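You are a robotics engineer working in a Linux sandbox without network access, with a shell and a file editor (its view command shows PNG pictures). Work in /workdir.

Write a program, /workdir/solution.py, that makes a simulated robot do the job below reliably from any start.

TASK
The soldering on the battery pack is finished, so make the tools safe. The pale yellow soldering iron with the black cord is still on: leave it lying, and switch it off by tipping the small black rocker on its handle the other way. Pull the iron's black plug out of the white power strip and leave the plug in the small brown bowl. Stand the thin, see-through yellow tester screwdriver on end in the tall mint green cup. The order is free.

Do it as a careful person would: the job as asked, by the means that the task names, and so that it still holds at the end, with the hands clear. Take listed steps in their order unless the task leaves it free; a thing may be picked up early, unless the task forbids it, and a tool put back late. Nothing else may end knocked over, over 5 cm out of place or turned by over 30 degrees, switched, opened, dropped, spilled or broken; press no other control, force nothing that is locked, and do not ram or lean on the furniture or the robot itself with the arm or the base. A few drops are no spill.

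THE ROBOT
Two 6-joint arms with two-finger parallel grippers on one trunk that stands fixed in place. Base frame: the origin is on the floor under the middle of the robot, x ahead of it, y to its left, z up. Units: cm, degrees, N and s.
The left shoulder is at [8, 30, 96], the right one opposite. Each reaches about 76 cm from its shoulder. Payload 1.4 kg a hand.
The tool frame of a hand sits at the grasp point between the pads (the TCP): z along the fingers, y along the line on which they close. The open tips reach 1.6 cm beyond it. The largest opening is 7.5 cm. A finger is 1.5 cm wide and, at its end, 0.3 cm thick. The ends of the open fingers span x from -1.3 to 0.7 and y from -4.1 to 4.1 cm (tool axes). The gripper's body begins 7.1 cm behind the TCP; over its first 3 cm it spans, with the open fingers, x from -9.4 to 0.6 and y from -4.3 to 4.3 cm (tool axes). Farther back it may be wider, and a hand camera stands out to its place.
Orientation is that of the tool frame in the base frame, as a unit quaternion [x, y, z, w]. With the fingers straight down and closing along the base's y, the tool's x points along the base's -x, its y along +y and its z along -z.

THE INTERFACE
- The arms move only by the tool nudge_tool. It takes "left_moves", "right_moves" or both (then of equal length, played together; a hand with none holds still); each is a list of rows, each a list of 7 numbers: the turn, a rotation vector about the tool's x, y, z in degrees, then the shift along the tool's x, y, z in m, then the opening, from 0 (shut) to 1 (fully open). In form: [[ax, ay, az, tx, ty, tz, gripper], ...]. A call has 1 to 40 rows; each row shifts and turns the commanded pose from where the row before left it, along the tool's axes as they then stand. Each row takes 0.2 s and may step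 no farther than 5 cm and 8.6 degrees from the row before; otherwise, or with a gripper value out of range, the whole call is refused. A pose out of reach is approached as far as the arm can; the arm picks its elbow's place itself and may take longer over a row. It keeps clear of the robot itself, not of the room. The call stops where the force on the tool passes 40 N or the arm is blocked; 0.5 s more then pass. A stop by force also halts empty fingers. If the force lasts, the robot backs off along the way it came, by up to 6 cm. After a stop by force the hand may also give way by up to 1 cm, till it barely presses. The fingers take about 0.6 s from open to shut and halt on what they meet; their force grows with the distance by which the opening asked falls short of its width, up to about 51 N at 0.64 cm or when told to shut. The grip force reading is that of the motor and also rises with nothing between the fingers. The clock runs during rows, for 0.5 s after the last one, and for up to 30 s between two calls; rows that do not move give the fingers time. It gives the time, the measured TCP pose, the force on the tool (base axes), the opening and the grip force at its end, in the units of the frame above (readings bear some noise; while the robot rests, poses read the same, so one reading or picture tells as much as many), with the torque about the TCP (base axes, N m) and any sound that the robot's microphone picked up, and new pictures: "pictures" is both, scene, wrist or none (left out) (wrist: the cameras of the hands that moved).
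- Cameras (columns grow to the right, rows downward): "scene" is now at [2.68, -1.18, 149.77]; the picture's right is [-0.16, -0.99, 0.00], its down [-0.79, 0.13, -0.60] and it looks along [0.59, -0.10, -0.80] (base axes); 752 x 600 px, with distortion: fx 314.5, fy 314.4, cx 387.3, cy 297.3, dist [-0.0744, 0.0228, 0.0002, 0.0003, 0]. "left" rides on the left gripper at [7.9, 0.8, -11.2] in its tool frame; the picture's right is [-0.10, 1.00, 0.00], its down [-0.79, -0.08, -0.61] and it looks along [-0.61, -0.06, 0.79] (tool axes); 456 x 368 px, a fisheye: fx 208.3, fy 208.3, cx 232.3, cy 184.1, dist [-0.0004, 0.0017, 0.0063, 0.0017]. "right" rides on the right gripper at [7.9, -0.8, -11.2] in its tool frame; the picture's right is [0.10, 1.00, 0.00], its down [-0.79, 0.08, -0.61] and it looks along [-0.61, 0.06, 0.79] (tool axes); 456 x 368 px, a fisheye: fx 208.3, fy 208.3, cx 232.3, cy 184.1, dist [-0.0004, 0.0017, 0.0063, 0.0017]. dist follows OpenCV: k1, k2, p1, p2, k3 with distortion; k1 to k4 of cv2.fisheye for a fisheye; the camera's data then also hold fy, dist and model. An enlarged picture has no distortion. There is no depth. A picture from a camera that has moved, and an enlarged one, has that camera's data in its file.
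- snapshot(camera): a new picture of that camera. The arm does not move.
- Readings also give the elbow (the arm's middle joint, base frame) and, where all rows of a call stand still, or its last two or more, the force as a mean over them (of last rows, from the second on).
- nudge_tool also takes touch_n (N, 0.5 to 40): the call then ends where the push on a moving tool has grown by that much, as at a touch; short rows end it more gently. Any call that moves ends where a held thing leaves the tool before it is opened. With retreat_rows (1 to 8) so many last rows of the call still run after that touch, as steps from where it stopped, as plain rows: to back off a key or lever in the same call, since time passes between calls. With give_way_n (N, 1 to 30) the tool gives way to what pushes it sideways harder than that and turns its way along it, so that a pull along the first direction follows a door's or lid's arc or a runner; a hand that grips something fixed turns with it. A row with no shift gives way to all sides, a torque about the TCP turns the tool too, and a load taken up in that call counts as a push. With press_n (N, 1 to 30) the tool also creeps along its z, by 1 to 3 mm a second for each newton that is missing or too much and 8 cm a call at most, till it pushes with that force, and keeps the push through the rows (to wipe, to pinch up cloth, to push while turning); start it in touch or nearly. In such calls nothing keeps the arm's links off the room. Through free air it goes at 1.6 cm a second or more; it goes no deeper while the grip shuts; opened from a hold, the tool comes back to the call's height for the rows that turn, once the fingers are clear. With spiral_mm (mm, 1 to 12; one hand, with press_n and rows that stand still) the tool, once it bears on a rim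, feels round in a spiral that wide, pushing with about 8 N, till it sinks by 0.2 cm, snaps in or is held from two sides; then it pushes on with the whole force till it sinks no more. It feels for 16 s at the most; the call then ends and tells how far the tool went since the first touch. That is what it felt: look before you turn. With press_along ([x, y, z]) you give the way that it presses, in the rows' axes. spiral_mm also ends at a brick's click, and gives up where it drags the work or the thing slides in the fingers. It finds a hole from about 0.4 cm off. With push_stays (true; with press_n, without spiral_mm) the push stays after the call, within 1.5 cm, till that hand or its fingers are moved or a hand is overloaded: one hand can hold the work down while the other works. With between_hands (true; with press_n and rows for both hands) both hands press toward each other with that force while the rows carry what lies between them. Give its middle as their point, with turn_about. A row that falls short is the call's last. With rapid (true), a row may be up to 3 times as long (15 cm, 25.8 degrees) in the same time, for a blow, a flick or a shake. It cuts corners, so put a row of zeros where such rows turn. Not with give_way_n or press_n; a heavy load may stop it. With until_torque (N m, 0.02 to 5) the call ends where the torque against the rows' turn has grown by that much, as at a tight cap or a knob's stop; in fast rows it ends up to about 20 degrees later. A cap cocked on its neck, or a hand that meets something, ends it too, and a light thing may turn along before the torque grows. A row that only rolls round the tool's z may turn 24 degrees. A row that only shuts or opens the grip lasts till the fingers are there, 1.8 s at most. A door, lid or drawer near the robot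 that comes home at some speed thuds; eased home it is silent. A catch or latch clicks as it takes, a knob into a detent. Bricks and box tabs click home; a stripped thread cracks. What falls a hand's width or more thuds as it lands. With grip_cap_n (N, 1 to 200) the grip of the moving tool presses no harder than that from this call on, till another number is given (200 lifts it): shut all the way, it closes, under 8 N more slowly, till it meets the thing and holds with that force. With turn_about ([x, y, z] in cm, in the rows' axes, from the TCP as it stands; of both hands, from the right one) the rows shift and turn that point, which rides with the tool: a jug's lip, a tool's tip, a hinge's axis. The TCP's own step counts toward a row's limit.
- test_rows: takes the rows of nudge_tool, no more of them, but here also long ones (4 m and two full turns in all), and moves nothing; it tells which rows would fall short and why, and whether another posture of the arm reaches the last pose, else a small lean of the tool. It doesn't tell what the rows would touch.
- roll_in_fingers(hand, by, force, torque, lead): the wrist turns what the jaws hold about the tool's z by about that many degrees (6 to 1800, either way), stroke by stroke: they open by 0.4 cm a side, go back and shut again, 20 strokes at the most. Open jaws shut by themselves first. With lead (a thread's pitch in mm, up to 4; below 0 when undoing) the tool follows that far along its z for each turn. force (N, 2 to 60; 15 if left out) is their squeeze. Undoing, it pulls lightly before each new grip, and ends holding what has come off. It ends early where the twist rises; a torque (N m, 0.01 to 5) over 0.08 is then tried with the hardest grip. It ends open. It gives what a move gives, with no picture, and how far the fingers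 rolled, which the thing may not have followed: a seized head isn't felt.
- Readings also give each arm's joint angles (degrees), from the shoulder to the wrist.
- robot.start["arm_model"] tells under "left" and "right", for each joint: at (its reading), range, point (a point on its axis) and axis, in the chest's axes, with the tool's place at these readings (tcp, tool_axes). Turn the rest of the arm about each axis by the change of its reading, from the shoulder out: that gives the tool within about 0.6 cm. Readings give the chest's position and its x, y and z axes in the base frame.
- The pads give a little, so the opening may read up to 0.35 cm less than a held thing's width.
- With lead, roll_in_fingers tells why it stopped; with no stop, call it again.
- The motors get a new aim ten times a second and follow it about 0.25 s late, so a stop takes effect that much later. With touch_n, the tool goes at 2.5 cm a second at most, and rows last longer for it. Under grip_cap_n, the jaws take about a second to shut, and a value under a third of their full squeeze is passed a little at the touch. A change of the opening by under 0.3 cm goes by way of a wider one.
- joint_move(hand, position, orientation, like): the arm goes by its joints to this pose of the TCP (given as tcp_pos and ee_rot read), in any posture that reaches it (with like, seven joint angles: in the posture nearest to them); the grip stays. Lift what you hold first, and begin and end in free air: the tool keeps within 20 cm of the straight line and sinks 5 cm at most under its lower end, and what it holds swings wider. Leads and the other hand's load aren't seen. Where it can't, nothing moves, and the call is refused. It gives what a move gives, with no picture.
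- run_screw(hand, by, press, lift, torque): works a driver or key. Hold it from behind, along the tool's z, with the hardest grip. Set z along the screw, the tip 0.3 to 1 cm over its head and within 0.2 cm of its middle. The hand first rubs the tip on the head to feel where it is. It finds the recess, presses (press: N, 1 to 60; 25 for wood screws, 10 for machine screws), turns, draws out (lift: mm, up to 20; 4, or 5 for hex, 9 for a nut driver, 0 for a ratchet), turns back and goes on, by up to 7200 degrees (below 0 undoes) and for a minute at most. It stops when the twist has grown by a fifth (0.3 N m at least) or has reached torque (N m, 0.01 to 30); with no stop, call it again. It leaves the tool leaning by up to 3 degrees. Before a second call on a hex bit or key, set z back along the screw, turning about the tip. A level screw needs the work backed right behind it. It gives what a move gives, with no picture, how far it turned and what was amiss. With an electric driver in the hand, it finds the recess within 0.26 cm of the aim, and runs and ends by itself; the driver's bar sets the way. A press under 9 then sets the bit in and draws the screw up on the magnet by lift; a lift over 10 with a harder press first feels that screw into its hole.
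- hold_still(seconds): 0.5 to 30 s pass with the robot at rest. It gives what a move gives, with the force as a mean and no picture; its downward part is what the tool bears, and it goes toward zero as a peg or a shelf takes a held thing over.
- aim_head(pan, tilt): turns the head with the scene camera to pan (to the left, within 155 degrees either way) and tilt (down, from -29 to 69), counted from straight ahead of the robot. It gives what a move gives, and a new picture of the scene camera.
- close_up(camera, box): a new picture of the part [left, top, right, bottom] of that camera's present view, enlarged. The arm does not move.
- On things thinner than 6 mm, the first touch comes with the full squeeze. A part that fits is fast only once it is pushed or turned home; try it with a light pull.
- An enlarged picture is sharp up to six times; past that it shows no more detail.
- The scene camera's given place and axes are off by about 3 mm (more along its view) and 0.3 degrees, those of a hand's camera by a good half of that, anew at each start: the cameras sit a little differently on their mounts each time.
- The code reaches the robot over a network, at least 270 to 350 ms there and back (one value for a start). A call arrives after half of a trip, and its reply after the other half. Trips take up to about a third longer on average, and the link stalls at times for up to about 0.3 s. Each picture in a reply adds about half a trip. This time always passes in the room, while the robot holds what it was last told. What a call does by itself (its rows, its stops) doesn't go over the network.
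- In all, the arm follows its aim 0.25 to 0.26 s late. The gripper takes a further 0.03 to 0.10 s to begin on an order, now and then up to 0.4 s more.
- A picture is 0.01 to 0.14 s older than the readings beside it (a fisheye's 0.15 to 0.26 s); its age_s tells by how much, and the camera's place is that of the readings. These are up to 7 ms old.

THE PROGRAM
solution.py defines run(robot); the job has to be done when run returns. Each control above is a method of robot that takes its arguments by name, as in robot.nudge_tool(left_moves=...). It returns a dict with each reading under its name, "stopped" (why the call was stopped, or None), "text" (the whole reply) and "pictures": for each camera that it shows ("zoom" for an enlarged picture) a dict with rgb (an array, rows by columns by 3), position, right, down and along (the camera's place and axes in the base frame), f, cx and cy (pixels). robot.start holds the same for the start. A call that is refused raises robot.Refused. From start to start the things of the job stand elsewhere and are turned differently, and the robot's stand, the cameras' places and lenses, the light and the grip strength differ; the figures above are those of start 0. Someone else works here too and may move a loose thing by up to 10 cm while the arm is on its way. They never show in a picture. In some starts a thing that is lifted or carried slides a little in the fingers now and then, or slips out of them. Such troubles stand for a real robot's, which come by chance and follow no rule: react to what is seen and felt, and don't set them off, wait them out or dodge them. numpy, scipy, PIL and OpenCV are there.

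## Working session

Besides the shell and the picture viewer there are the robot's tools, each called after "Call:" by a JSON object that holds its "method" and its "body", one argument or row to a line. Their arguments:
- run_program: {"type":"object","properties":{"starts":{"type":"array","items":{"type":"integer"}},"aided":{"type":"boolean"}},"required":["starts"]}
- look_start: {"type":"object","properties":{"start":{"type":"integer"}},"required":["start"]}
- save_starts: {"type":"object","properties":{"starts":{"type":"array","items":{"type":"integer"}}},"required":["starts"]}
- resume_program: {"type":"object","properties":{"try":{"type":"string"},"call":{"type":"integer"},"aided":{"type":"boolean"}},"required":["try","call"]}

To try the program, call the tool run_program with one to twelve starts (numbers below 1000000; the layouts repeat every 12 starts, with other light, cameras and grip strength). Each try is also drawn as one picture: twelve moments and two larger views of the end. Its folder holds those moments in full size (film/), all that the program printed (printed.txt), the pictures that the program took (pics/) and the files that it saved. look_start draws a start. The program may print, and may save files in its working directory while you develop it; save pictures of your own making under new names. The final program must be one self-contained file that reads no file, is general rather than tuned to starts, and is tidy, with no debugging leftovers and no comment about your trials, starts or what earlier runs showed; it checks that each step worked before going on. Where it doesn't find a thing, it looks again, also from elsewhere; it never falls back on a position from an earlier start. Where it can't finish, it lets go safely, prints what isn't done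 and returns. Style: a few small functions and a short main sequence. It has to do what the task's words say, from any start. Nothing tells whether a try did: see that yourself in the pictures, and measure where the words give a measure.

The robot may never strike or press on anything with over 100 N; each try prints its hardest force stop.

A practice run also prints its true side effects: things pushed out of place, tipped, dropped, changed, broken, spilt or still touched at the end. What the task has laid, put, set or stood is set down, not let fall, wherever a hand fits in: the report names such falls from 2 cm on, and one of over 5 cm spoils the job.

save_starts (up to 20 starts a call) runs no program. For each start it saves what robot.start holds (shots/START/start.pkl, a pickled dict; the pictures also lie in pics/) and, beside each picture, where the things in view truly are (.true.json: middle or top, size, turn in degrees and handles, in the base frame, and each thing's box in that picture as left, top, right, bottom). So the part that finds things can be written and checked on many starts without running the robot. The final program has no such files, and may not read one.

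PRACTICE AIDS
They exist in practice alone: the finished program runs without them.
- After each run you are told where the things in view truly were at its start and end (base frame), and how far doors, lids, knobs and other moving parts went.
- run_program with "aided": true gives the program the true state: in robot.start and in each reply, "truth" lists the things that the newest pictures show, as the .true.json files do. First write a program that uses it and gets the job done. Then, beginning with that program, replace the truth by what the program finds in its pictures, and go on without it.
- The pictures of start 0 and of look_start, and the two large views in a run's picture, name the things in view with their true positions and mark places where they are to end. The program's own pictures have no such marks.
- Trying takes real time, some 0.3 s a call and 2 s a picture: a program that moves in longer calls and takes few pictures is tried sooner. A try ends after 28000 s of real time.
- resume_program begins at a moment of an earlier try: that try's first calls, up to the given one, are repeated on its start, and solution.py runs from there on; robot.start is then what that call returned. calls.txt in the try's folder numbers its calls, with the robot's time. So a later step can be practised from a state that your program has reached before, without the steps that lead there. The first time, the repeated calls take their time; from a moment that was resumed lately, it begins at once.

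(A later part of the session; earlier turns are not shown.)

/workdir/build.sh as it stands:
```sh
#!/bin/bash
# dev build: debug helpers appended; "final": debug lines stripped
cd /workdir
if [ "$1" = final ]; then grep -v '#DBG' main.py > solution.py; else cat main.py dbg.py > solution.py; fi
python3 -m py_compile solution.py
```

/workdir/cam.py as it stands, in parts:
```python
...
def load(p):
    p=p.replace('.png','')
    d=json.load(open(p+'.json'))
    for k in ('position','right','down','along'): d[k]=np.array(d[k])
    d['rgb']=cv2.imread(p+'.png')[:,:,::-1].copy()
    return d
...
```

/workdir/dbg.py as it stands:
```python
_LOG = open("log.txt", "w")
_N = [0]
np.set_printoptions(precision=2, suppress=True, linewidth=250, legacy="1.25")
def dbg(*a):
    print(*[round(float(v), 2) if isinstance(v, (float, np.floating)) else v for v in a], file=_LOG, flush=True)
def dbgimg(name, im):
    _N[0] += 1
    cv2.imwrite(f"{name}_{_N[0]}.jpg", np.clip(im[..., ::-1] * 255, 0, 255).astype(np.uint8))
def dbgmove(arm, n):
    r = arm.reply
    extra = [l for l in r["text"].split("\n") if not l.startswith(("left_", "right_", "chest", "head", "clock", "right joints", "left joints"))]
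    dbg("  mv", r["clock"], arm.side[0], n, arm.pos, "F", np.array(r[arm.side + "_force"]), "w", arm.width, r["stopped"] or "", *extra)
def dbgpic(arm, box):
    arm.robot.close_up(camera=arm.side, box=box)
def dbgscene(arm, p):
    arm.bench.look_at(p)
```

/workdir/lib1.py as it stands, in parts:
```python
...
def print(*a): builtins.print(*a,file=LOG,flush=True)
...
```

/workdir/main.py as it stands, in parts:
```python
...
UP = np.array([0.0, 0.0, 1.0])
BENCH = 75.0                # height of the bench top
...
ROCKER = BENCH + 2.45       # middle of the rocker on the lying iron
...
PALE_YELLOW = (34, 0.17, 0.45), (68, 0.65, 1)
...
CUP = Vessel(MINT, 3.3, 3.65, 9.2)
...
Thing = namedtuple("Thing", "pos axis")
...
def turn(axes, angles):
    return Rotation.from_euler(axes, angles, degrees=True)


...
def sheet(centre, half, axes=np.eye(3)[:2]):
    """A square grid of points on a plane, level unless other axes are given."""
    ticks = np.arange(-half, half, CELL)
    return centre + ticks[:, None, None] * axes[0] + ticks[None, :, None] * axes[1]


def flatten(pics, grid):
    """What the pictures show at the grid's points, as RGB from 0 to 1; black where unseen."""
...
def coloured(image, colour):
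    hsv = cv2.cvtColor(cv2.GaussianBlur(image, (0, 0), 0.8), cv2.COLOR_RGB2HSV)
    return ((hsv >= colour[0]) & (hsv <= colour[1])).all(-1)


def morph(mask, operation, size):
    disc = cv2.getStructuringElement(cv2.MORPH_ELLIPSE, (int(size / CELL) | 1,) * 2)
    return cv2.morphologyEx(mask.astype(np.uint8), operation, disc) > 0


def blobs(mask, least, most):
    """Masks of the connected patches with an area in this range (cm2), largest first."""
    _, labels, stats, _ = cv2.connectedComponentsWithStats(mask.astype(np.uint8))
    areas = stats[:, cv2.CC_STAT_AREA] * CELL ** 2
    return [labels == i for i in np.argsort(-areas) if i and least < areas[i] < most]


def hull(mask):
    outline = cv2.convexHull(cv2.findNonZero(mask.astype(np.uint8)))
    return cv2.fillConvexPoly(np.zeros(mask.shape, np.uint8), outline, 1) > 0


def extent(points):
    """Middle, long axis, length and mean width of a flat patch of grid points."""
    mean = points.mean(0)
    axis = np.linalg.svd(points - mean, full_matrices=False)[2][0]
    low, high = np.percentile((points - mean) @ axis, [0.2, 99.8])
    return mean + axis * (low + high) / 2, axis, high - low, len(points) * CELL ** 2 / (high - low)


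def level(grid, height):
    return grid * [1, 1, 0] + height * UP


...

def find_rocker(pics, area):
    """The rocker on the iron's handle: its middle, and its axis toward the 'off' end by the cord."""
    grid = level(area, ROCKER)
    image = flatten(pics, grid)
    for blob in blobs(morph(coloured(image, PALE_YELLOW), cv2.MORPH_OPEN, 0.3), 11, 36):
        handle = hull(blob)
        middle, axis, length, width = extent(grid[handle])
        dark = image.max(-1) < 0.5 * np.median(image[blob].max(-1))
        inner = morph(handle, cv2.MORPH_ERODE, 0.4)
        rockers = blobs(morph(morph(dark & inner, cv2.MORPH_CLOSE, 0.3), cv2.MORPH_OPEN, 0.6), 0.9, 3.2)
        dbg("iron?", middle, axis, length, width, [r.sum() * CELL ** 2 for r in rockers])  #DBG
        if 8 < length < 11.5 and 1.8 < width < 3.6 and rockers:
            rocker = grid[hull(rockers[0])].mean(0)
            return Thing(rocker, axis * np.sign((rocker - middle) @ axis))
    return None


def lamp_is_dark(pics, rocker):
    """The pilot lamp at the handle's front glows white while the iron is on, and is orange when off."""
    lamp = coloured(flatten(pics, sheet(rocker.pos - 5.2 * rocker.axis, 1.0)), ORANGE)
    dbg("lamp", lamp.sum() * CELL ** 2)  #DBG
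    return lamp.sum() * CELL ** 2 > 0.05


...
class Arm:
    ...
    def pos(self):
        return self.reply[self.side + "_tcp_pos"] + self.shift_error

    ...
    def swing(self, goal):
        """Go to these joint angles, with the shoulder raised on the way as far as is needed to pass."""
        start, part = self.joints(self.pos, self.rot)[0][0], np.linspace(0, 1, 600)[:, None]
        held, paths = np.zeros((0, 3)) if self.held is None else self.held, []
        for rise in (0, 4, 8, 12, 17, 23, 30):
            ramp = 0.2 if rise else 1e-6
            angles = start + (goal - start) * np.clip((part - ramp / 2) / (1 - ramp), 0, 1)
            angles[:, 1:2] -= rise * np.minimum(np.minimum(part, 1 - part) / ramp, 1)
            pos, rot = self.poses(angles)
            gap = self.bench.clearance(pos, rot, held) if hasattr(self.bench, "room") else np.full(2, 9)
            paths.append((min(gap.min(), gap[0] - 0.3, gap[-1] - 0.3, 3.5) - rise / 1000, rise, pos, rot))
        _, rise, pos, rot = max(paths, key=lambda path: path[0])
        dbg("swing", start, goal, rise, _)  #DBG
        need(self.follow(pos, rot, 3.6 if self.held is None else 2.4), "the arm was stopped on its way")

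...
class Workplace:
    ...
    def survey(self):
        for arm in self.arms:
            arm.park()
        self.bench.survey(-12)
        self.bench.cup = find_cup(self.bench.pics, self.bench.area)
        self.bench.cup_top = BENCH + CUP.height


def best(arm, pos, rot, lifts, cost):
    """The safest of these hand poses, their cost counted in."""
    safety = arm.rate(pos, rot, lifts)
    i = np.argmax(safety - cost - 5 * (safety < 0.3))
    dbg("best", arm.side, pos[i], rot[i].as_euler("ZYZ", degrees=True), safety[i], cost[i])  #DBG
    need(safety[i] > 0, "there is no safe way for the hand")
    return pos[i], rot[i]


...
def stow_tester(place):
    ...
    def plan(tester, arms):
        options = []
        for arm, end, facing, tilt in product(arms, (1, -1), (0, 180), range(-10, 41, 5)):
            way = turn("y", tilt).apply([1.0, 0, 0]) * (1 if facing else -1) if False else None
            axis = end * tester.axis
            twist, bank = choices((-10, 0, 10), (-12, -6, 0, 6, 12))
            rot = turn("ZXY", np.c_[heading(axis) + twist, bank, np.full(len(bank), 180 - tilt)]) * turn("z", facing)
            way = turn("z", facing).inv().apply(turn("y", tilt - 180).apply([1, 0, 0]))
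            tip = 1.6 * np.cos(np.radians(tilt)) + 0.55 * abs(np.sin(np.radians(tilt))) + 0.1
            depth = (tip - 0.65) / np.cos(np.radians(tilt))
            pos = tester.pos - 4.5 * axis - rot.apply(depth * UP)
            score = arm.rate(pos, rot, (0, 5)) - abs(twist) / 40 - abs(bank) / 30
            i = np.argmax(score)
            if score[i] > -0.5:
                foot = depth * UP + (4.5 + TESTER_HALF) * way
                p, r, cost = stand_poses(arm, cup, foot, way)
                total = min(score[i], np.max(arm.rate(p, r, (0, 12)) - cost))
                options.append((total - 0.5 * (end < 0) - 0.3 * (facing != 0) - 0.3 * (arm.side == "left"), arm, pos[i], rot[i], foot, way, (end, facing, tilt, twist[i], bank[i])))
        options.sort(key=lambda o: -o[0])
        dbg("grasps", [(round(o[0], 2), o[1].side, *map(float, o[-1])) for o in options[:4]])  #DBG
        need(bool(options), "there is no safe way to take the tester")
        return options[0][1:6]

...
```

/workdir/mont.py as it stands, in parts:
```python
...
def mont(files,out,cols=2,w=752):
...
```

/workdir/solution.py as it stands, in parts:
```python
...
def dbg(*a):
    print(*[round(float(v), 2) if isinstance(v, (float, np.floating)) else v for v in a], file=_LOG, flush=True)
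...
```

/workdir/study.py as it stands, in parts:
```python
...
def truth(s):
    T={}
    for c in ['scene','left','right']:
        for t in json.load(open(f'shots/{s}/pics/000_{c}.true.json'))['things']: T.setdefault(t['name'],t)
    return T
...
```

```bash
cd /workdir; sed -n 262,292p main.py; cat runs/006_start0/log.txt | head -60; cat runs/006_start0/calls.txt | head -30
```

```text
            if score > 0.45 and 0 < di < 2 * search and 0 < dj < 2 * search:
                pairs.append((grid[i, j], grid[i + di - search, j + dj - search]))
    if len(pairs) < 20:
        return None
    pairs = np.array(pairs)
    agree = cv2.findHomography(pairs[:, 0, :2], pairs[:, 1, :2], cv2.RANSAC, 0.15)[1].ravel() > 0
    dbg("  grain", search, agree.sum(), len(pairs)) if search < 6 or agree.sum() < 20 else 0  #DBG
    return pairs[agree] if agree.sum() >= 20 else None


class Bench:
    """The bench as the head camera last saw it with the arms out of the way."""

    def __init__(self, robot):
        self.robot, self.cup = robot, None

    def survey(self, pan):
        self.view = self.robot.aim_head(pan=pan, tilt=52)["pictures"]["scene"]
        self.area = sheet(turn("z", pan).apply([54, 0, BENCH]), 46)
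        u, v = project(self.view, self.area.mean((0, 1)))
        self.pics = [self.zoom(u + du, v + dv) for du, dv in product((-88, 88), (-50, 70))]
        image = cv2.GaussianBlur(flatten(self.pics, self.area), (0, 0), 2) + 0.01
        tone = np.log(np.dstack([image[..., 0] / image[..., 2], image[..., 1]]))
        bare = (np.abs(tone - np.median(tone[image.min(-1) > 0.02], 0)) < [0.13, 0.6]).all(-1)
        bare = morph(morph(bare, cv2.MORPH_OPEN, 0.5), cv2.MORPH_CLOSE, 1.2)
        self.room = cv2.distanceTransform(bare.astype(np.uint8), cv2.DIST_L2, 5) * CELL
        dbgimg("room", np.where(bare[..., None], image * 2, image + [0.4, 0, 0])[::-2, ::-2])  #DBG

    def zoom(self, u, v):
        box = [int(u - 90), int(v - 72), int(u + 90), int(v + 72)]
        return self.robot.close_up(camera="scene", box=box)["pictures"]["zoom"]
jump 2.0 cmd [ 15. -62. 103.] err [0.02 0.21 0.  ] [0.08 0.36 0.08] F [-1.4  5.4 -4.5] w 7.49 0.0 None []
jump 6.6 cmd [35.24 -6.88 87.2 ] err [0.34 0.22 0.56] [ 1.08 -0.86 -0.02] F [ 0.8 -0.7  2.1] w 7.49 0.0 None []
move 8.5 cmd [35.24 -6.88 87.2 ] err [0.24 0.22 0.53] [ 1.   -0.72  0.09] F [-0.2  0.5  1.3] w 0.0 37.5 None []
calib [ 0.65 -0.33 -0.15] [-2.5  -0.63  0.29] (np.int64(320), 369, np.float64(0.04357558410090394))
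move 10.9 cmd [34.59 -6.55 82.35] err [ 0.01 -0.18 -0.03] [-1.14  0.1  -0.05] F [3.1 1.5 2.4] w 0.0 37.1 None []
move 11.9 cmd [34.59 -6.55 80.85] err [-0.1   0.08  0.06] [ 0.19  0.23 -0.08] F [0.2 0.8 1.5] w 0.0 37.0 None []
calib [ 0.53 -0.32 -0.2 ] [-2.72 -1.13  0.4 ] (np.int64(204), 258, np.float64(0.03272438813402117))
move 13.9 cmd [34.71 -6.56 80.2 ] err [-0.08  0.03 -0.03] [-0.02 -0.26 -0.1 ] F [-0.8  0.3  1.6] w 0.0 37.7 None []
move 15.8 cmd [34.71 -6.56 79.95] err [-0.08  0.02 -0.03] [-0.02 -0.26 -0.1 ] F [-0.2  0.2  2.3] w 0.0 37.3 None []
   z [-0.08  0.02  0.52] 0
move 17.2 cmd [34.71 -6.56 79.7 ] err [ 0.04 -0.03 -0.01] [ 0.06 -0.4  -0.1 ] F [-1.1  0.3  2.3] w 0.0 37.1 None []
   z [ 0.04 -0.03  0.29] 0
{'name': 'iron switch', 'centre': [35.5, -6.4, 77.3], 'handles': [[35.5, -6.3, 77.6]], 'moves': 'turns', 'axis': [-0.88, 0.47, 0.0], 'pivot': [35.4, -6.4, 77.1], 'now': 12.0, 'shut_open': [-12.0, 12.0]} {'name': 'soldering iron', 'centre': [37.8, -1.7, 76.0], 'size': [19.8, 2.4, 2.0], 'yaw': -118.0, 'tilt': 5, 'foot_top_z': [74.9, 77.1]}
move 19.1 cmd [34.71 -6.56 79.45] err [-0.02 -0.03  0.1 ] [ 0.06 -0.4  -0.1 ] F [-0.8  1.1  2.7] w 0.0 37.0 None []
   z [-0.02 -0.03  0.15] 0
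move 20.5 cmd [34.71 -6.56 79.2 ] err [-0.04 -0.04  0.31] [ 0.06 -0.4  -0.1 ] F [-0.1  0.1  3. ] w 0.0 37.6 None []
   z [-0.04 -0.04  0.11] 0
{'name': 'iron switch', 'centre': [35.4, -6.4, 77.3], 'handles': [[35.5, -6.4, 77.6]], 'moves': 'turns', 'axis': [-0.88, 0.47, 0.0], 'pivot': [35.4, -6.4, 77.1], 'now': 10.0, 'shut_open': [-12.0, 12.0]} {'name': 'soldering iron', 'centre': [37.8, -1.7, 76.0], 'size': [19.8, 2.4, 2.0], 'yaw': -118.0, 'tilt': 5, 'foot_top_z': [74.9, 77.1]}
move 22.4 cmd [34.71 -6.56 78.95] err [-0.16 -0.09  0.33] [-0.11 -0.12 -0.1 ] F [-0.8  0.8  4. ] w 0.0 37.4 None ['heard: click']
   z [-0.16 -0.09 -0.12] 0
move 23.8 cmd [34.71 -6.56 78.7 ] err [-0.16 -0.1   0.55] [-0.11 -0.12 -0.1 ] F [-2.3 -1.8  5.5] w 0.0 37.1 None []
   z [-0.16 -0.1  -0.15] 0
{'name': 'iron switch', 'centre': [35.4, -6.5, 77.3], 'handles': [[35.4, -6.5, 77.6]], 'moves': 'turns', 'axis': [-0.88, 0.47, 0.0], 'pivot': [35.4, -6.4, 77.1], 'now': -12.0, 'shut_open': [-12.0, 12.0]} {'name': 'soldering iron', 'centre': [37.8, -1.7, 76.0], 'size': [19.8, 2.4, 2.0], 'yaw': -118.0, 'tilt': 5, 'foot_top_z': [74.9, 77.1]}
move 25.7 cmd [34.71 -6.56 78.45] err [-0.15 -0.1   0.78] [ 0.   -0.15 -0.1 ] F [-1.3 -0.6  6.9] w 0.0 37.2 None []
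   z [-0.15 -0.1  -0.17] 0
move 27.1 cmd [34.71 -6.56 78.2 ] err [-0.15 -0.09  0.99] [ 0.03 -0.04 -0.09] F [-1.1 -1.   8.2] w 0.0 37.4 None []
   z [-0.15 -0.09 -0.21] 0
{'name': 'iron switch', 'centre': [35.4, -6.5, 77.3], 'handles': [[35.4, -6.5, 77.6]], 'moves': 'turns', 'axis': [-0.88, 0.47, -0.01], 'pivot': [35.4, -6.4, 77.1], 'now': -12.0, 'shut_open': [-12.0, 12.0]} {'name': 'soldering iron', 'centre': [37.8, -1.7, 76.0], 'size': [19.8, 2.4, 2.0], 'yaw': -118.0, 'tilt': 4, 'foot_top_z': [74.9, 77.1]}
move 28.9 cmd [34.71 -6.56 77.95] err [-0.17 -0.07  1.23] [ 0.03 -0.04 -0.09] F [-1.6 -1.4  9. ] w 0.0 37.7 None []
   z [-0.17 -0.07 -0.22] 0
move 30.3 cmd [34.71 -6.56 77.7 ] err [-0.16 -0.07  1.47] [ 0.15 -0.07  0.01] F [ 0.2 -1.  10. ] w 0.0 37.3 None []
   z [-0.16 -0.07 -0.23] 0
{'name': 'iron switch', 'centre': [35.4, -6.4, 77.3], 'handles': [[35.3, -6.5, 77.6]], 'moves': 'turns', 'axis': [-0.88, 0.47, -0.01], 'pivot': [35.4, -6.4, 77.1], 'now': -12.0, 'shut_open': [-12.0, 12.0]} {'name': 'soldering iron', 'centre': [37.8, -1.7, 76.0], 'size': [19.8, 2.4, 2.0], 'yaw': -118.0, 'tilt': 4, 'foot_top_z': [74.9, 77.1]}
move 32.6 cmd [34.71 -6.56 89.4 ] err [-0.29 -0.12 -2.63] [-0.6   1.18  0.05] F [-1.7 -1.5 -1.4] w 0.0 37.7 None []
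jump 34.4 cmd [ 45. -30.  98.] err [0.26 0.13 0.03] [ 0.28 -0.16 -0.16] F [ 6.5 -0.6  2.3] w 0.0 37.3 None []
jump 35.9 cmd [ 68.5 -40.5  88.6] err [-0.15  0.27  0.28] [-0.19  0.05  0.46] F [-13.3   2.1  -0.1] w 0.0 37.2 None []
move 38.2 cmd [ 68.5 -40.5  88.6] err [-0.02  0.26  0.48] [-0.18 -0.32  0.61] F [1.4 0.1 0.1] w 5.26 0.1 None []
calib [ 0.08  0.56 -0.25] [-0.98  1.29 -0.99] (np.int64(254), 303, np.float64(0.05098168561334354))
move 40.8 cmd [ 69.12 -40.98  85.11] err [ 0.03 -0.15  0.46] [-0.34 -0.32 -0.58] F [6.7 0.  1.3] w 5.26 0.0 None []
move 41.8 cmd [ 69.12 -40.98  84.11] err [ 0.06  0.01 -0.08] [ 0.12  0.03 -0.11] F [-0.2  0.8  2.4] w 5.26 0.1 None []
calib [ 0.14  0.58 -0.21] [-0.95  1.38 -0.93] (np.int64(136), 151, np.float64(0.05099820255625345))
move 44.0 cmd [ 69.07 -41.    81.57] err [ 0.   -0.01  0.03] [ 0.18  0.38 -0.05] F [-2.1  1.5  2. ] w 5.26 0.0 None []
move 45.0 cmd [ 69.07 -41.    80.07] err [0.11 0.02 0.13] [ 0.06 -0.59 -0.05] F [2.7 0.  3.1] w 5.26 0.0 None []
move 47.4 cmd [ 69.07 -41.    80.07] err [ 0.12 -0.01  0.1 ] [ 0.01 -0.63  0.04] F [-3.6  0.6  2.6] w 2.5 50.6 None []
move 49.3 cmd [ 69.07 -41.    80.87] err [ 0.13 -0.02 -0.63] [ 0.01 -0.63  0.04] F [-1.6  1.1  0. ] w 2.5 50.9 None []
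   z [ 0.13 -0.02  0.17] {'name': 'iron plug', 'centre': [69.5, -40.5, 79.6], 'size': [2.3, 1.6, 5.7], 'yaw': -90.0, 'tilt': 0, 'foot_top_z': [76.7, 82.4]}
move 50.9 cmd [ 69.07 -41.    81.67] err [ 0.14  0.06 -1.35] [ 0.11 -0.6   0.1 ] F [-1.2  0.5 -4.2] w 2.5 50.9 None []
   z [0.14 0.06 0.25] {'name': 'iron plug', 'centre': [69.5, -40.5, 79.6], 'size': [2.3, 1.6, 5.7], 'yaw': -90.0, 'tilt': 0, 'foot_top_z': [76.7, 82.4]}
move 52.4 cmd [ 69.07 -41.    82.47] err [ 0.13  0.01 -2.06] [ 0.18 -0.5  -0.01] F [ 7.9 -0.9 -6.2] w 2.5 50.4 None []
   z [0.13 0.01 0.34] {'name': 'iron plug', 'centre': [69.5, -40.5, 79.6], 'size': [2.3, 1.6, 5.7], 'yaw': -90.0, 'tilt': 0, 'foot_top_z': [76.7, 82.4]}
move 54.0 cmd [ 69.07 -41.    83.27] err [ 0.    0.01 -2.84] [0.29 0.   0.15] F [-0.4  1.3 -7.3] w 2.47 49.1 None []
   z [0.   0.01 0.36] {'name': 'iron plug', 'centre': [69.4, -40.5, 79.6], 'size': [2.3, 1.6, 5.7], 'yaw': -92.0, 'tilt': 2, 'foot_top_z': [76.7, 82.5]}
move 56.2 cmd [ 69.07 -41.    84.07] err [-0.16  0.19 -3.58] [0.42 1.01 0.42] F [ 8.3 -1.7 -8.1] w 2.23 49.5 None []
   z [-0.16  0.19  0.42] {'name': 'iron plug', 'centre': [69.4, -40.4, 79.6], 'size': [2.3, 1.6, 5.7], 'yaw': -103.0, 'tilt': 3, 'foot_top_z': [76.8, 82.5]}
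move 57.8 cmd [ 69.07 -41.    84.87] err [-0.15  0.2  -4.31] [0.42 1.01 0.42] F [ 12.5  -1.7 -10.4] w 2.23 49.2 None []
   z [-0.15  0.2   0.49] {'name': 'iron plug', 'centre': [69.4, -40.4, 79.7], 'size': [2.3, 1.6, 5.7], 'yaw': -103.0, 'tilt': 3, 'foot_top_z': [76.8, 82.5]}
move 59.3 cmd [ 69.07 -41.    85.67] err [-0.15  0.16 -5.  ] [0.44 1.17 0.43] F [  8.5  -2.3 -10.5] w 2.23 49.3 None []
   z [-0.15  0.16  0.6 ] {'name': 'iron plug', 'centre': [69.4, -40.4, 79.7], 'size': [2.3, 1.6, 5.7], 'yaw': -103.0, 'tilt': 3, 'foot_top_z': [76.8, 82.6]}
move 60.9 cmd [ 69.07 -41.    86.47] err [-0.21  0.14 -4.14] [0.49 1.16 0.58] F [-0.1  0.1 -5.7] w 2.23 49.0 None ['heard: pop']
   z [-0.21  0.14  2.26] {'name': 'iron plug', 'centre': [69.3, -40.4, 81.4], 'size': [2.3, 1.6, 5.7], 'yaw': -103.0, 'tilt': 3, 'foot_top_z': [78.5, 84.3]}
1 2.0 s joint_move
2 3.3 s aim_head
3 3.8 s close_up
4 4.3 s close_up
5 6.6 s joint_move
6 8.5 s nudge_tool
7 8.8 s close_up
8 10.9 s nudge_tool
9 11.9 s nudge_tool
10 12.2 s close_up
11 13.9 s nudge_tool
12 14.2 s close_up
13 15.8 s nudge_tool
14 17.2 s nudge_tool
15 17.5 s close_up
16 19.1 s nudge_tool
17 20.5 s nudge_tool
18 20.9 s close_up
19 22.4 s nudge_tool
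20 23.8 s nudge_tool
21 24.1 s close_up
22 25.7 s nudge_tool
23 27.1 s nudge_tool
24 27.4 s close_up
25 28.9 s nudge_tool
26 30.3 s nudge_tool
27 30.6 s close_up
28 32.6 s nudge_tool
29 32.9 s close_up
30 34.4 s joint_move
```

View /workdir/start0/pics/000_scene.png

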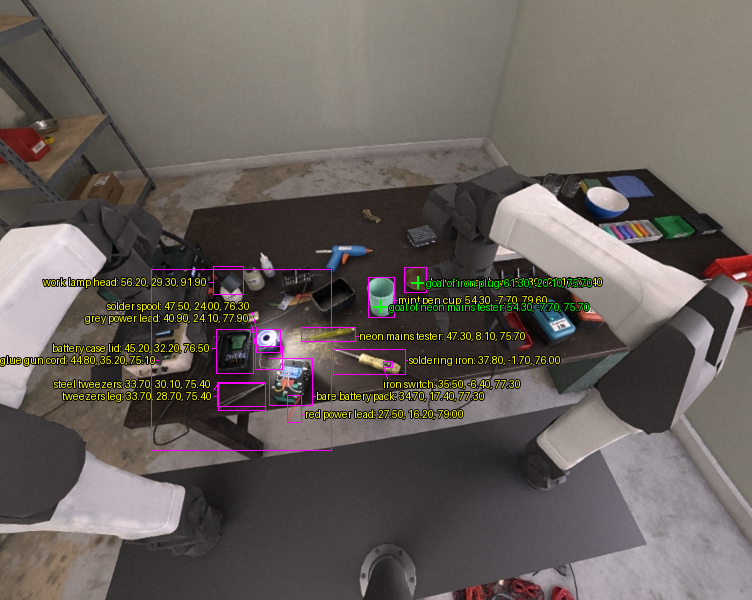

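```bash
cd /workdir; sed -n 294,345p main.py; cat > t.py <<'E'
import solution as S, cam, numpy as np, cv2, time, mont
S.dbg=lambda *a: print('   ',*[round(float(v),2) if isinstance(v,(float,np.floating)) else v for v in a])
ims=[]
for s in (0,6,11):
    P=f'runs/004_start{s}/pics/'
    pics=[cam.load(P+f'00{i}_zoom') for i in (5,6,4,3)]
    import study
    T=study.truth(s)
    c=np.array(T['iron switch']['centre'])+[1,2,0]
    g=S.sheet(np.r_[c[:2],S.ROCKER],8)
    ims.append((S.flatten(pics,g)[::-1,::-1,::-1]*255).astype(np.uint8))
mont.mont(ims,'pics/a.png',3,600)
E
sed -n 1,25p study.py; python3 t.py
```

```text
    def look_at(self, point):
        return self.zoom(*project(self.view, point))

    def locate(self, pic):
        """How a hand camera's picture must be shifted and turned to agree with the bench's grain."""
        ahead = pic["along"] - 0.3 * pic["down"]
        ahead[2] = min(ahead[2], -0.5)
        grid = sheet(pic["position"] + ahead * (BENCH - pic["position"][2]) / ahead[2], 16)
        reference, error = flatten(self.pics, grid), np.zeros(6)
        for search in (40, 12, 5):
            rot = Rotation.from_rotvec(error[3:], degrees=True)
            pairs = match_grain(flatten([moved(pic, error[:3], rot)], grid), reference, grid, search)
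            if pairs is None:
                return None
            rays = rot.inv().apply(pairs[:, 0] - pic["position"] - error[:3])

            def misfit(e):
                eye, ray = pic["position"] + e[:3], Rotation.from_rotvec(e[3:], degrees=True).apply(rays)
                hits = eye + ray * (BENCH - eye[2]) / ray[:, 2:]
                return np.r_[(hits - pairs[:, 1])[:, :2].ravel() / 0.1, e[:3] / 1.5, e[3:] / 4]

            error = least_squares(misfit, error, loss="soft_l1").x
        return (error[:3], Rotation.from_rotvec(error[3:], degrees=True)) if np.abs(error / [3, 3, 3, 9, 9, 9]).max() < 1 else None

    def clearance(self, pos, rot, held=np.zeros((0, 3))):
        """For each hand pose, the least gap between the hand and the bench, the clutter or the cup."""
        points = np.einsum("nij,kj->nki", rot.as_matrix(), np.r_[FINGERS, BODY, CAMERA, held]) + pos[:, None]
        cell = np.clip(((points - self.area[0, 0]) / CELL).astype(int), 0, len(self.area) - 1)
        gap = np.minimum(np.maximum(self.room[cell[..., 0], cell[..., 1]], points[..., 2] - CLUTTER), points[..., 2] - BENCH)
        gap[:, :len(FINGERS)] = np.inf
        if self.cup is not None:
            gap = np.minimum(gap, np.maximum(apart(points, self.cup) - CUP.rim, points[..., 2] - self.cup_top))
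        return gap.min(1)


# ---------------------------------------------------------------- the arms

class Arm:
    """One arm, moved by poses as they truly are: its readings plus their measured error."""

    def __init__(self, robot, side, bench):
        self.robot, self.side, self.bench, self.reply = robot, side, bench, robot.start
        self.base = np.array([6.0, 30.0 if side == "left" else -30.0, 96.0])
        self.shift_error, self.turn_error = np.zeros(3), Rotation.identity()
        self.opening, self.held = 1.0, None

    @property
    def pos(self):
        return self.reply[self.side + "_tcp_pos"] + self.shift_error

    @property
    def rot(self):
import numpy as np, json, pickle, itertools,warnings
from scipy.spatial.transform import Rotation as Rot
warnings.simplefilter('ignore')
np.set_printoptions(precision=1,suppress=True,linewidth=200)
def joints(side,p,R):
    w=p+R.apply([-4.4,0,-16.65])-[6,30 if side=='left' else -30,96]
    w=np.atleast_2d(w)
    yaw=np.arctan2(w[:,1],w[:,0])
    e=np.atleast_2d((Rot.from_euler('z',-yaw)*R).as_euler('YXZ'))
    pitch=e[:,0]%(2*np.pi)
    r=np.hypot(w[:,0],w[:,1])-2-7.4*np.sin(pitch); z=w[:,2]-7.4*np.cos(pitch)
    d=np.hypot(r,z); L1,L2=26.4,25.24
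    el=np.arccos(np.clip((d*d-L1*L1-L2*L2)/(2*L1*L2),-1,1))
    sh=np.arctan2(r,z)-np.arctan2(L2*np.sin(el),L1+L2*np.cos(el))
    q=np.degrees(np.c_[yaw,sh,el,pitch-sh-el,e[:,1],e[:,2]])+[0,0,13.8,-13.8,0,0]
    m=np.min([ (L1+L2-d)*5, 88-abs(q[:,3]),88-abs(q[:,4]),118-abs(q[:,5]),175-q[:,2]],0)
    return q,m
BODY=np.array([[x,y,z] for x in(-9.4,-7,-4.4,-2,.6) for y in(-5,-2.5,0,2.5,5) for z in(-5.5,-8)]+[[x,y,z] for x in(-7.5,-4.4,-1.3) for y in(-3,0,3) for z in(-12,-16)]+[[-13,y,z] for y in(-3,3) for z in(-14,-20)]+[[x,-.8+y,-11.8+z] for x in(7,9.7) for y in(-1,1) for z in(-1,1)]+[[x,-.8,-11.8] for x in(1,3,5)]+[[-3.5,y,-2] for y in(-2,2)]+[[-5.5,y,-4.5] for y in(-3,3)])
def clear(p,R,cups,floor):
    P=np.einsum('nij,kj->nki',R.as_matrix(),BODY)+np.reshape(p,(-1,1,3))
    c=P[...,2]-floor
    for (x,y,r,top) in cups:
        c=np.minimum(c,np.maximum(np.hypot(P[...,0]-x,P[...,1]-y)-r,P[...,2]-top))
    return c.min(1)
def truth(s):
```

View /workdir/pics/a.png

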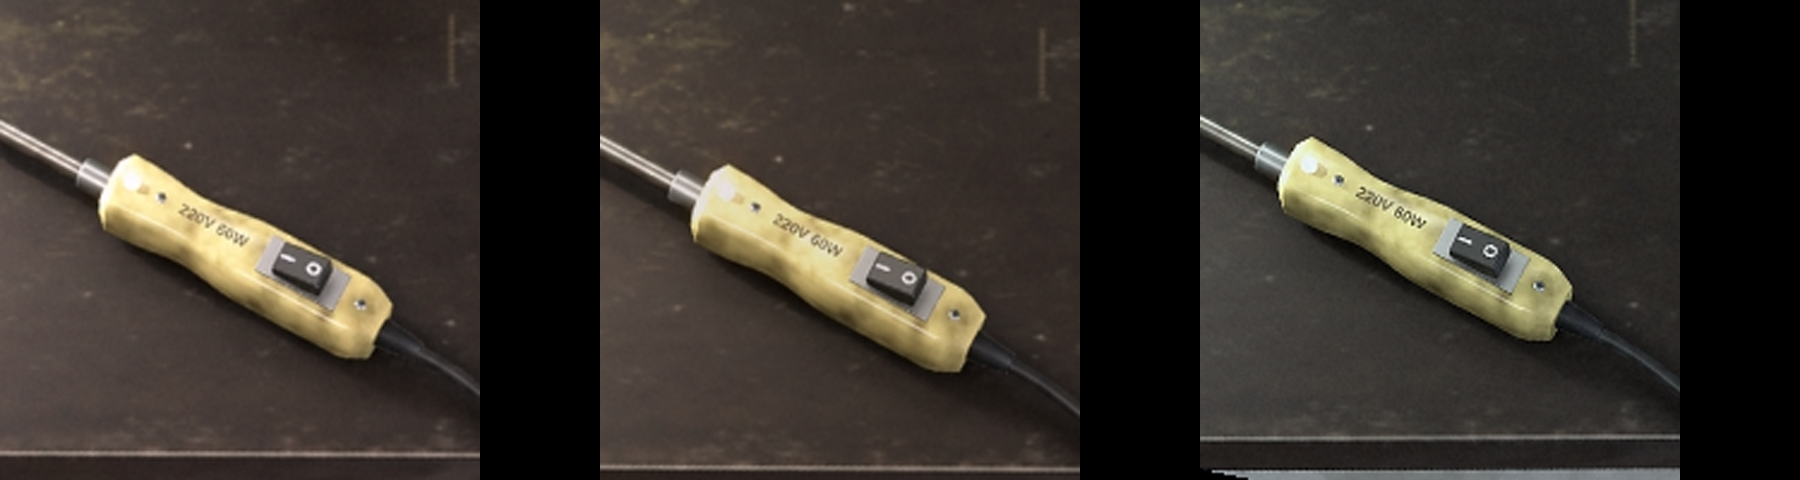

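```bash
cd /workdir; python3 - <<'E'
s=open('main.py').read()
a=s.index("def find_rocker"); b=s.index("def lamp_is_dark")
s=s[:a]+'''def find_rocker(pics, area):
    """The rocker on the iron's handle: its middle, and its axis toward the 'off' end by the cord."""
    grid = level(area, ROCKER)
    image = flatten(pics, grid)
    for blob in blobs(morph(coloured(image, PALE_YELLOW), cv2.MORPH_OPEN, 0.3), 11, 36):
        handle = hull(blob)
        middle, axis, length, width = extent(grid[handle])
        dark = handle & (image.max(-1) < 0.55 * np.median(image[blob].max(-1)))
        patch = sheet(np.zeros(3), 1.24)
        patch = (abs(patch @ axis) < 0.95) & (abs(patch @ np.cross(axis, UP)) < 0.6)
        share = cv2.filter2D(dark.astype(np.float32), -1, patch / patch.sum())
        dbg("iron?", middle, axis, length, width, share.max())  #DBG
        if 8 < length < 11.5 and 1.8 < width < 3.6 and share.max() > 0.5:
            rocker = grid[share > 0.9 * share.max()].mean(0)
            return Thing(rocker, axis * np.sign((rocker - middle) @ axis))
    return None


'''+s[b:]
s=s.replace('''            way = turn("y", tilt).apply([1.0, 0, 0]) * (1 if facing else -1) if False else None
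''','')
s=s.replace('''        self.robot, self.cup = robot, None
''','''        self.robot, self.cup, self.cup_top = robot, None, BENCH + CUP.height
        self.area = sheet(BENCH * UP, 1)
        self.room = np.zeros(self.area.shape[:2])
''')
s=s.replace(''' if hasattr(self.bench, "room") else np.full(2, 9)''','')
s=s.replace("min(gap.min(), gap[0] - 0.3, gap[-1] - 0.3, 3.5)","(gap - np.minimum(3.5, np.minimum(gap[0] + 40 * part.T, gap[-1] + 40 - 40 * part.T))).min().clip(max=-0.3)")
s=s.replace('''        self.bench.cup_top = BENCH + CUP.height


def best''','''

def best''')
open('main.py','w').write(s)
E
./build.sh; cat > t.py <<'E'
import solution as S, cam, numpy as np, cv2, time, study
S.dbg=lambda *a: print('   ',*[round(float(v),2) if isinstance(v,(float,np.floating)) else v for v in a])
for s in (0,6,11):
    P=f'runs/004_start{s}/pics/'
    pics=[cam.load(P+f'00{i}_zoom') for i in (5,6,4,3)]
    area=S.sheet(np.array([54,-12,75.]),46)
    r=S.find_rocker(pics,area); print(r.pos.round(2),study.truth(s)['iron switch']['centre'])
E
python3 t.py
```

```text
    iron? [42.5  9.3 77.5] [ 0.  1. -0.] 9.2 4.28 0.04
    iron? [35.9 -4.7 77.5] [0.5 0.9 0. ] 10.13 2.7 0.82
[35.4 -6.6 77.5] [35.5, -6.4, 77.3]
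    iron? [40.5 -9.4 77.5] [0.5 0.9 0. ] 10.15 2.72 0.79
[ 40.  -11.4  77.5] [40.5, -11.4, 77.3]
    iron? [36.5  1.  77.5] [ 0.5  0.9 -0. ] 10.2 2.51 0.89
[36.  -0.8 77.5] [35.5, -1.4, 77.3]
```

Call:
{"method": "run_program", "body": {
  "starts": [0]
}}

```text
start 0: the program ran to its end; ended at 307 s after 145 calls; force stops 0; side effects: none; picture: runs/009_start0/film.png
truly, at the start (base frame, cm): iron switch middle [35.5, -6.4, 77.3], turned to 12.0 degrees (shut -12.0, open 12.0); iron plug middle [69.5, -40.5, 79.6], turned -90.0 degrees; brown scrap bowl middle [61.3, -20.1, 76.4], turned 178.0 degrees; neon mains tester middle [47.3, 8.1, 75.7], turned -85.0 degrees; mint pen cup middle [54.3, -7.7, 79.6], turned 177.0 degrees; white balance wire middle [32.2, 16.5, 79.7]; grey power lead middle [40.9, 24.1, 77.9]; red power lead middle [27.5, 16.2, 79.0]; work lamp head middle [56.2, 29.3, 91.9], turned to -0.0 degrees (shut -35.0, open 35.0); tweezers leg middle [33.7, 28.7, 75.4], turned to -0.0 degrees (shut 0.0, open 5.0); steel tweezers middle [33.7, 30.1, 75.4], turned -69.0 degrees; bare battery pack middle [34.7, 17.4, 77.3], turned -106.0 degrees; battery case lid middle [45.2, 32.2, 76.5], turned 88.0 degrees; glue gun cord middle [44.8, 35.2, 75.1]; soldering iron middle [37.8, -1.7, 76.0], turned -118.0 degrees; solder spool middle [47.5, 24.0, 76.3], turned -90.0 degrees
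truly, at the end (base frame, cm): iron switch middle [35.4, -6.5, 77.3], turned to -12.0 degrees (shut -12.0, open 12.0); iron plug middle [63.0, -19.5, 77.0], turned -94.0 degrees; brown scrap bowl middle [61.3, -20.1, 76.4], turned 178.0 degrees; neon mains tester middle [55.5, -8.1, 81.8], turned -47.0 degrees; mint pen cup middle [54.3, -7.8, 79.6], turned 177.0 degrees; black spare knob middle [41.6, 51.6, 78.5], turned to -0.0 degrees (shut -135.0, open 135.0); grey spare knob middle [41.6, 49.0, 78.5], turned to -0.0 degrees (shut -135.0, open 135.0); test bulb middle [52.1, 55.4, 87.6], turned -88.0 degrees; bulb-limited socket middle [46.2, 54.7, 80.5], turned -88.0 degrees; direct socket middle [46.4, 48.2, 80.5], turned -88.0 degrees; mains test box middle [48.4, 52.2, 79.6], turned -88.0 degrees; finished battery pack middle [40.0, -52.0, 78.6], turned -80.0 degrees; finished battery pack middle [43.0, -65.0, 78.6], turned -104.0 degrees; steel tweezers middle [33.7, 30.1, 75.4], turned -69.0 degrees; tweezers leg middle [33.7, 28.7, 75.4], turned to -0.0 degrees (shut 0.0, open 5.0); glue gun plug middle [48.4, 38.7, 75.8], turned -98.0 degrees
truly, parts that move: iron switch turns from -12 (shut) to 12 (open) degrees: 12 at the start, -12 to 12 on the way, -12 at the end; work lamp head turns from -35 (shut) to 35 (open) degrees: -0 at the start, -0 to -0 on the way, -0 at the end; tweezers leg turns from 0 (shut) to 5 (open) degrees: -0 at the start, -0 to -0 on the way, -0 at the end; grey spare knob turns from -135 (shut) to 135 (open) degrees: -0 at the start, -0 to -0 on the way, -0 at the end; black spare knob turns from -135 (shut) to 135 (open) degrees: -0 at the start, -0 to -0 on the way, -0 at the end; power strip switch turns from -12 (shut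) to 12 (open) degrees: 12 at the start, 12 to 12 on the way, 12 at the end; glue gun trigger turns from 0 (shut) to 20 (open) degrees: -0 at the start, -0 to -0 on the way, -0 at the end
solution.py:516: UserWarning: Gimbal lock detected. Setting third angle to zero since it is not possible to uniquely determine all angles.
  pos, rot = plan(rocker)
solution.py:520: UserWarning: Gimbal lock detected. Setting third angle to zero since it is not possible to uniquely determine all angles.
  pos, rot = plan(seen)
Not done: switch_off
unplug: it is no longer where it was
```

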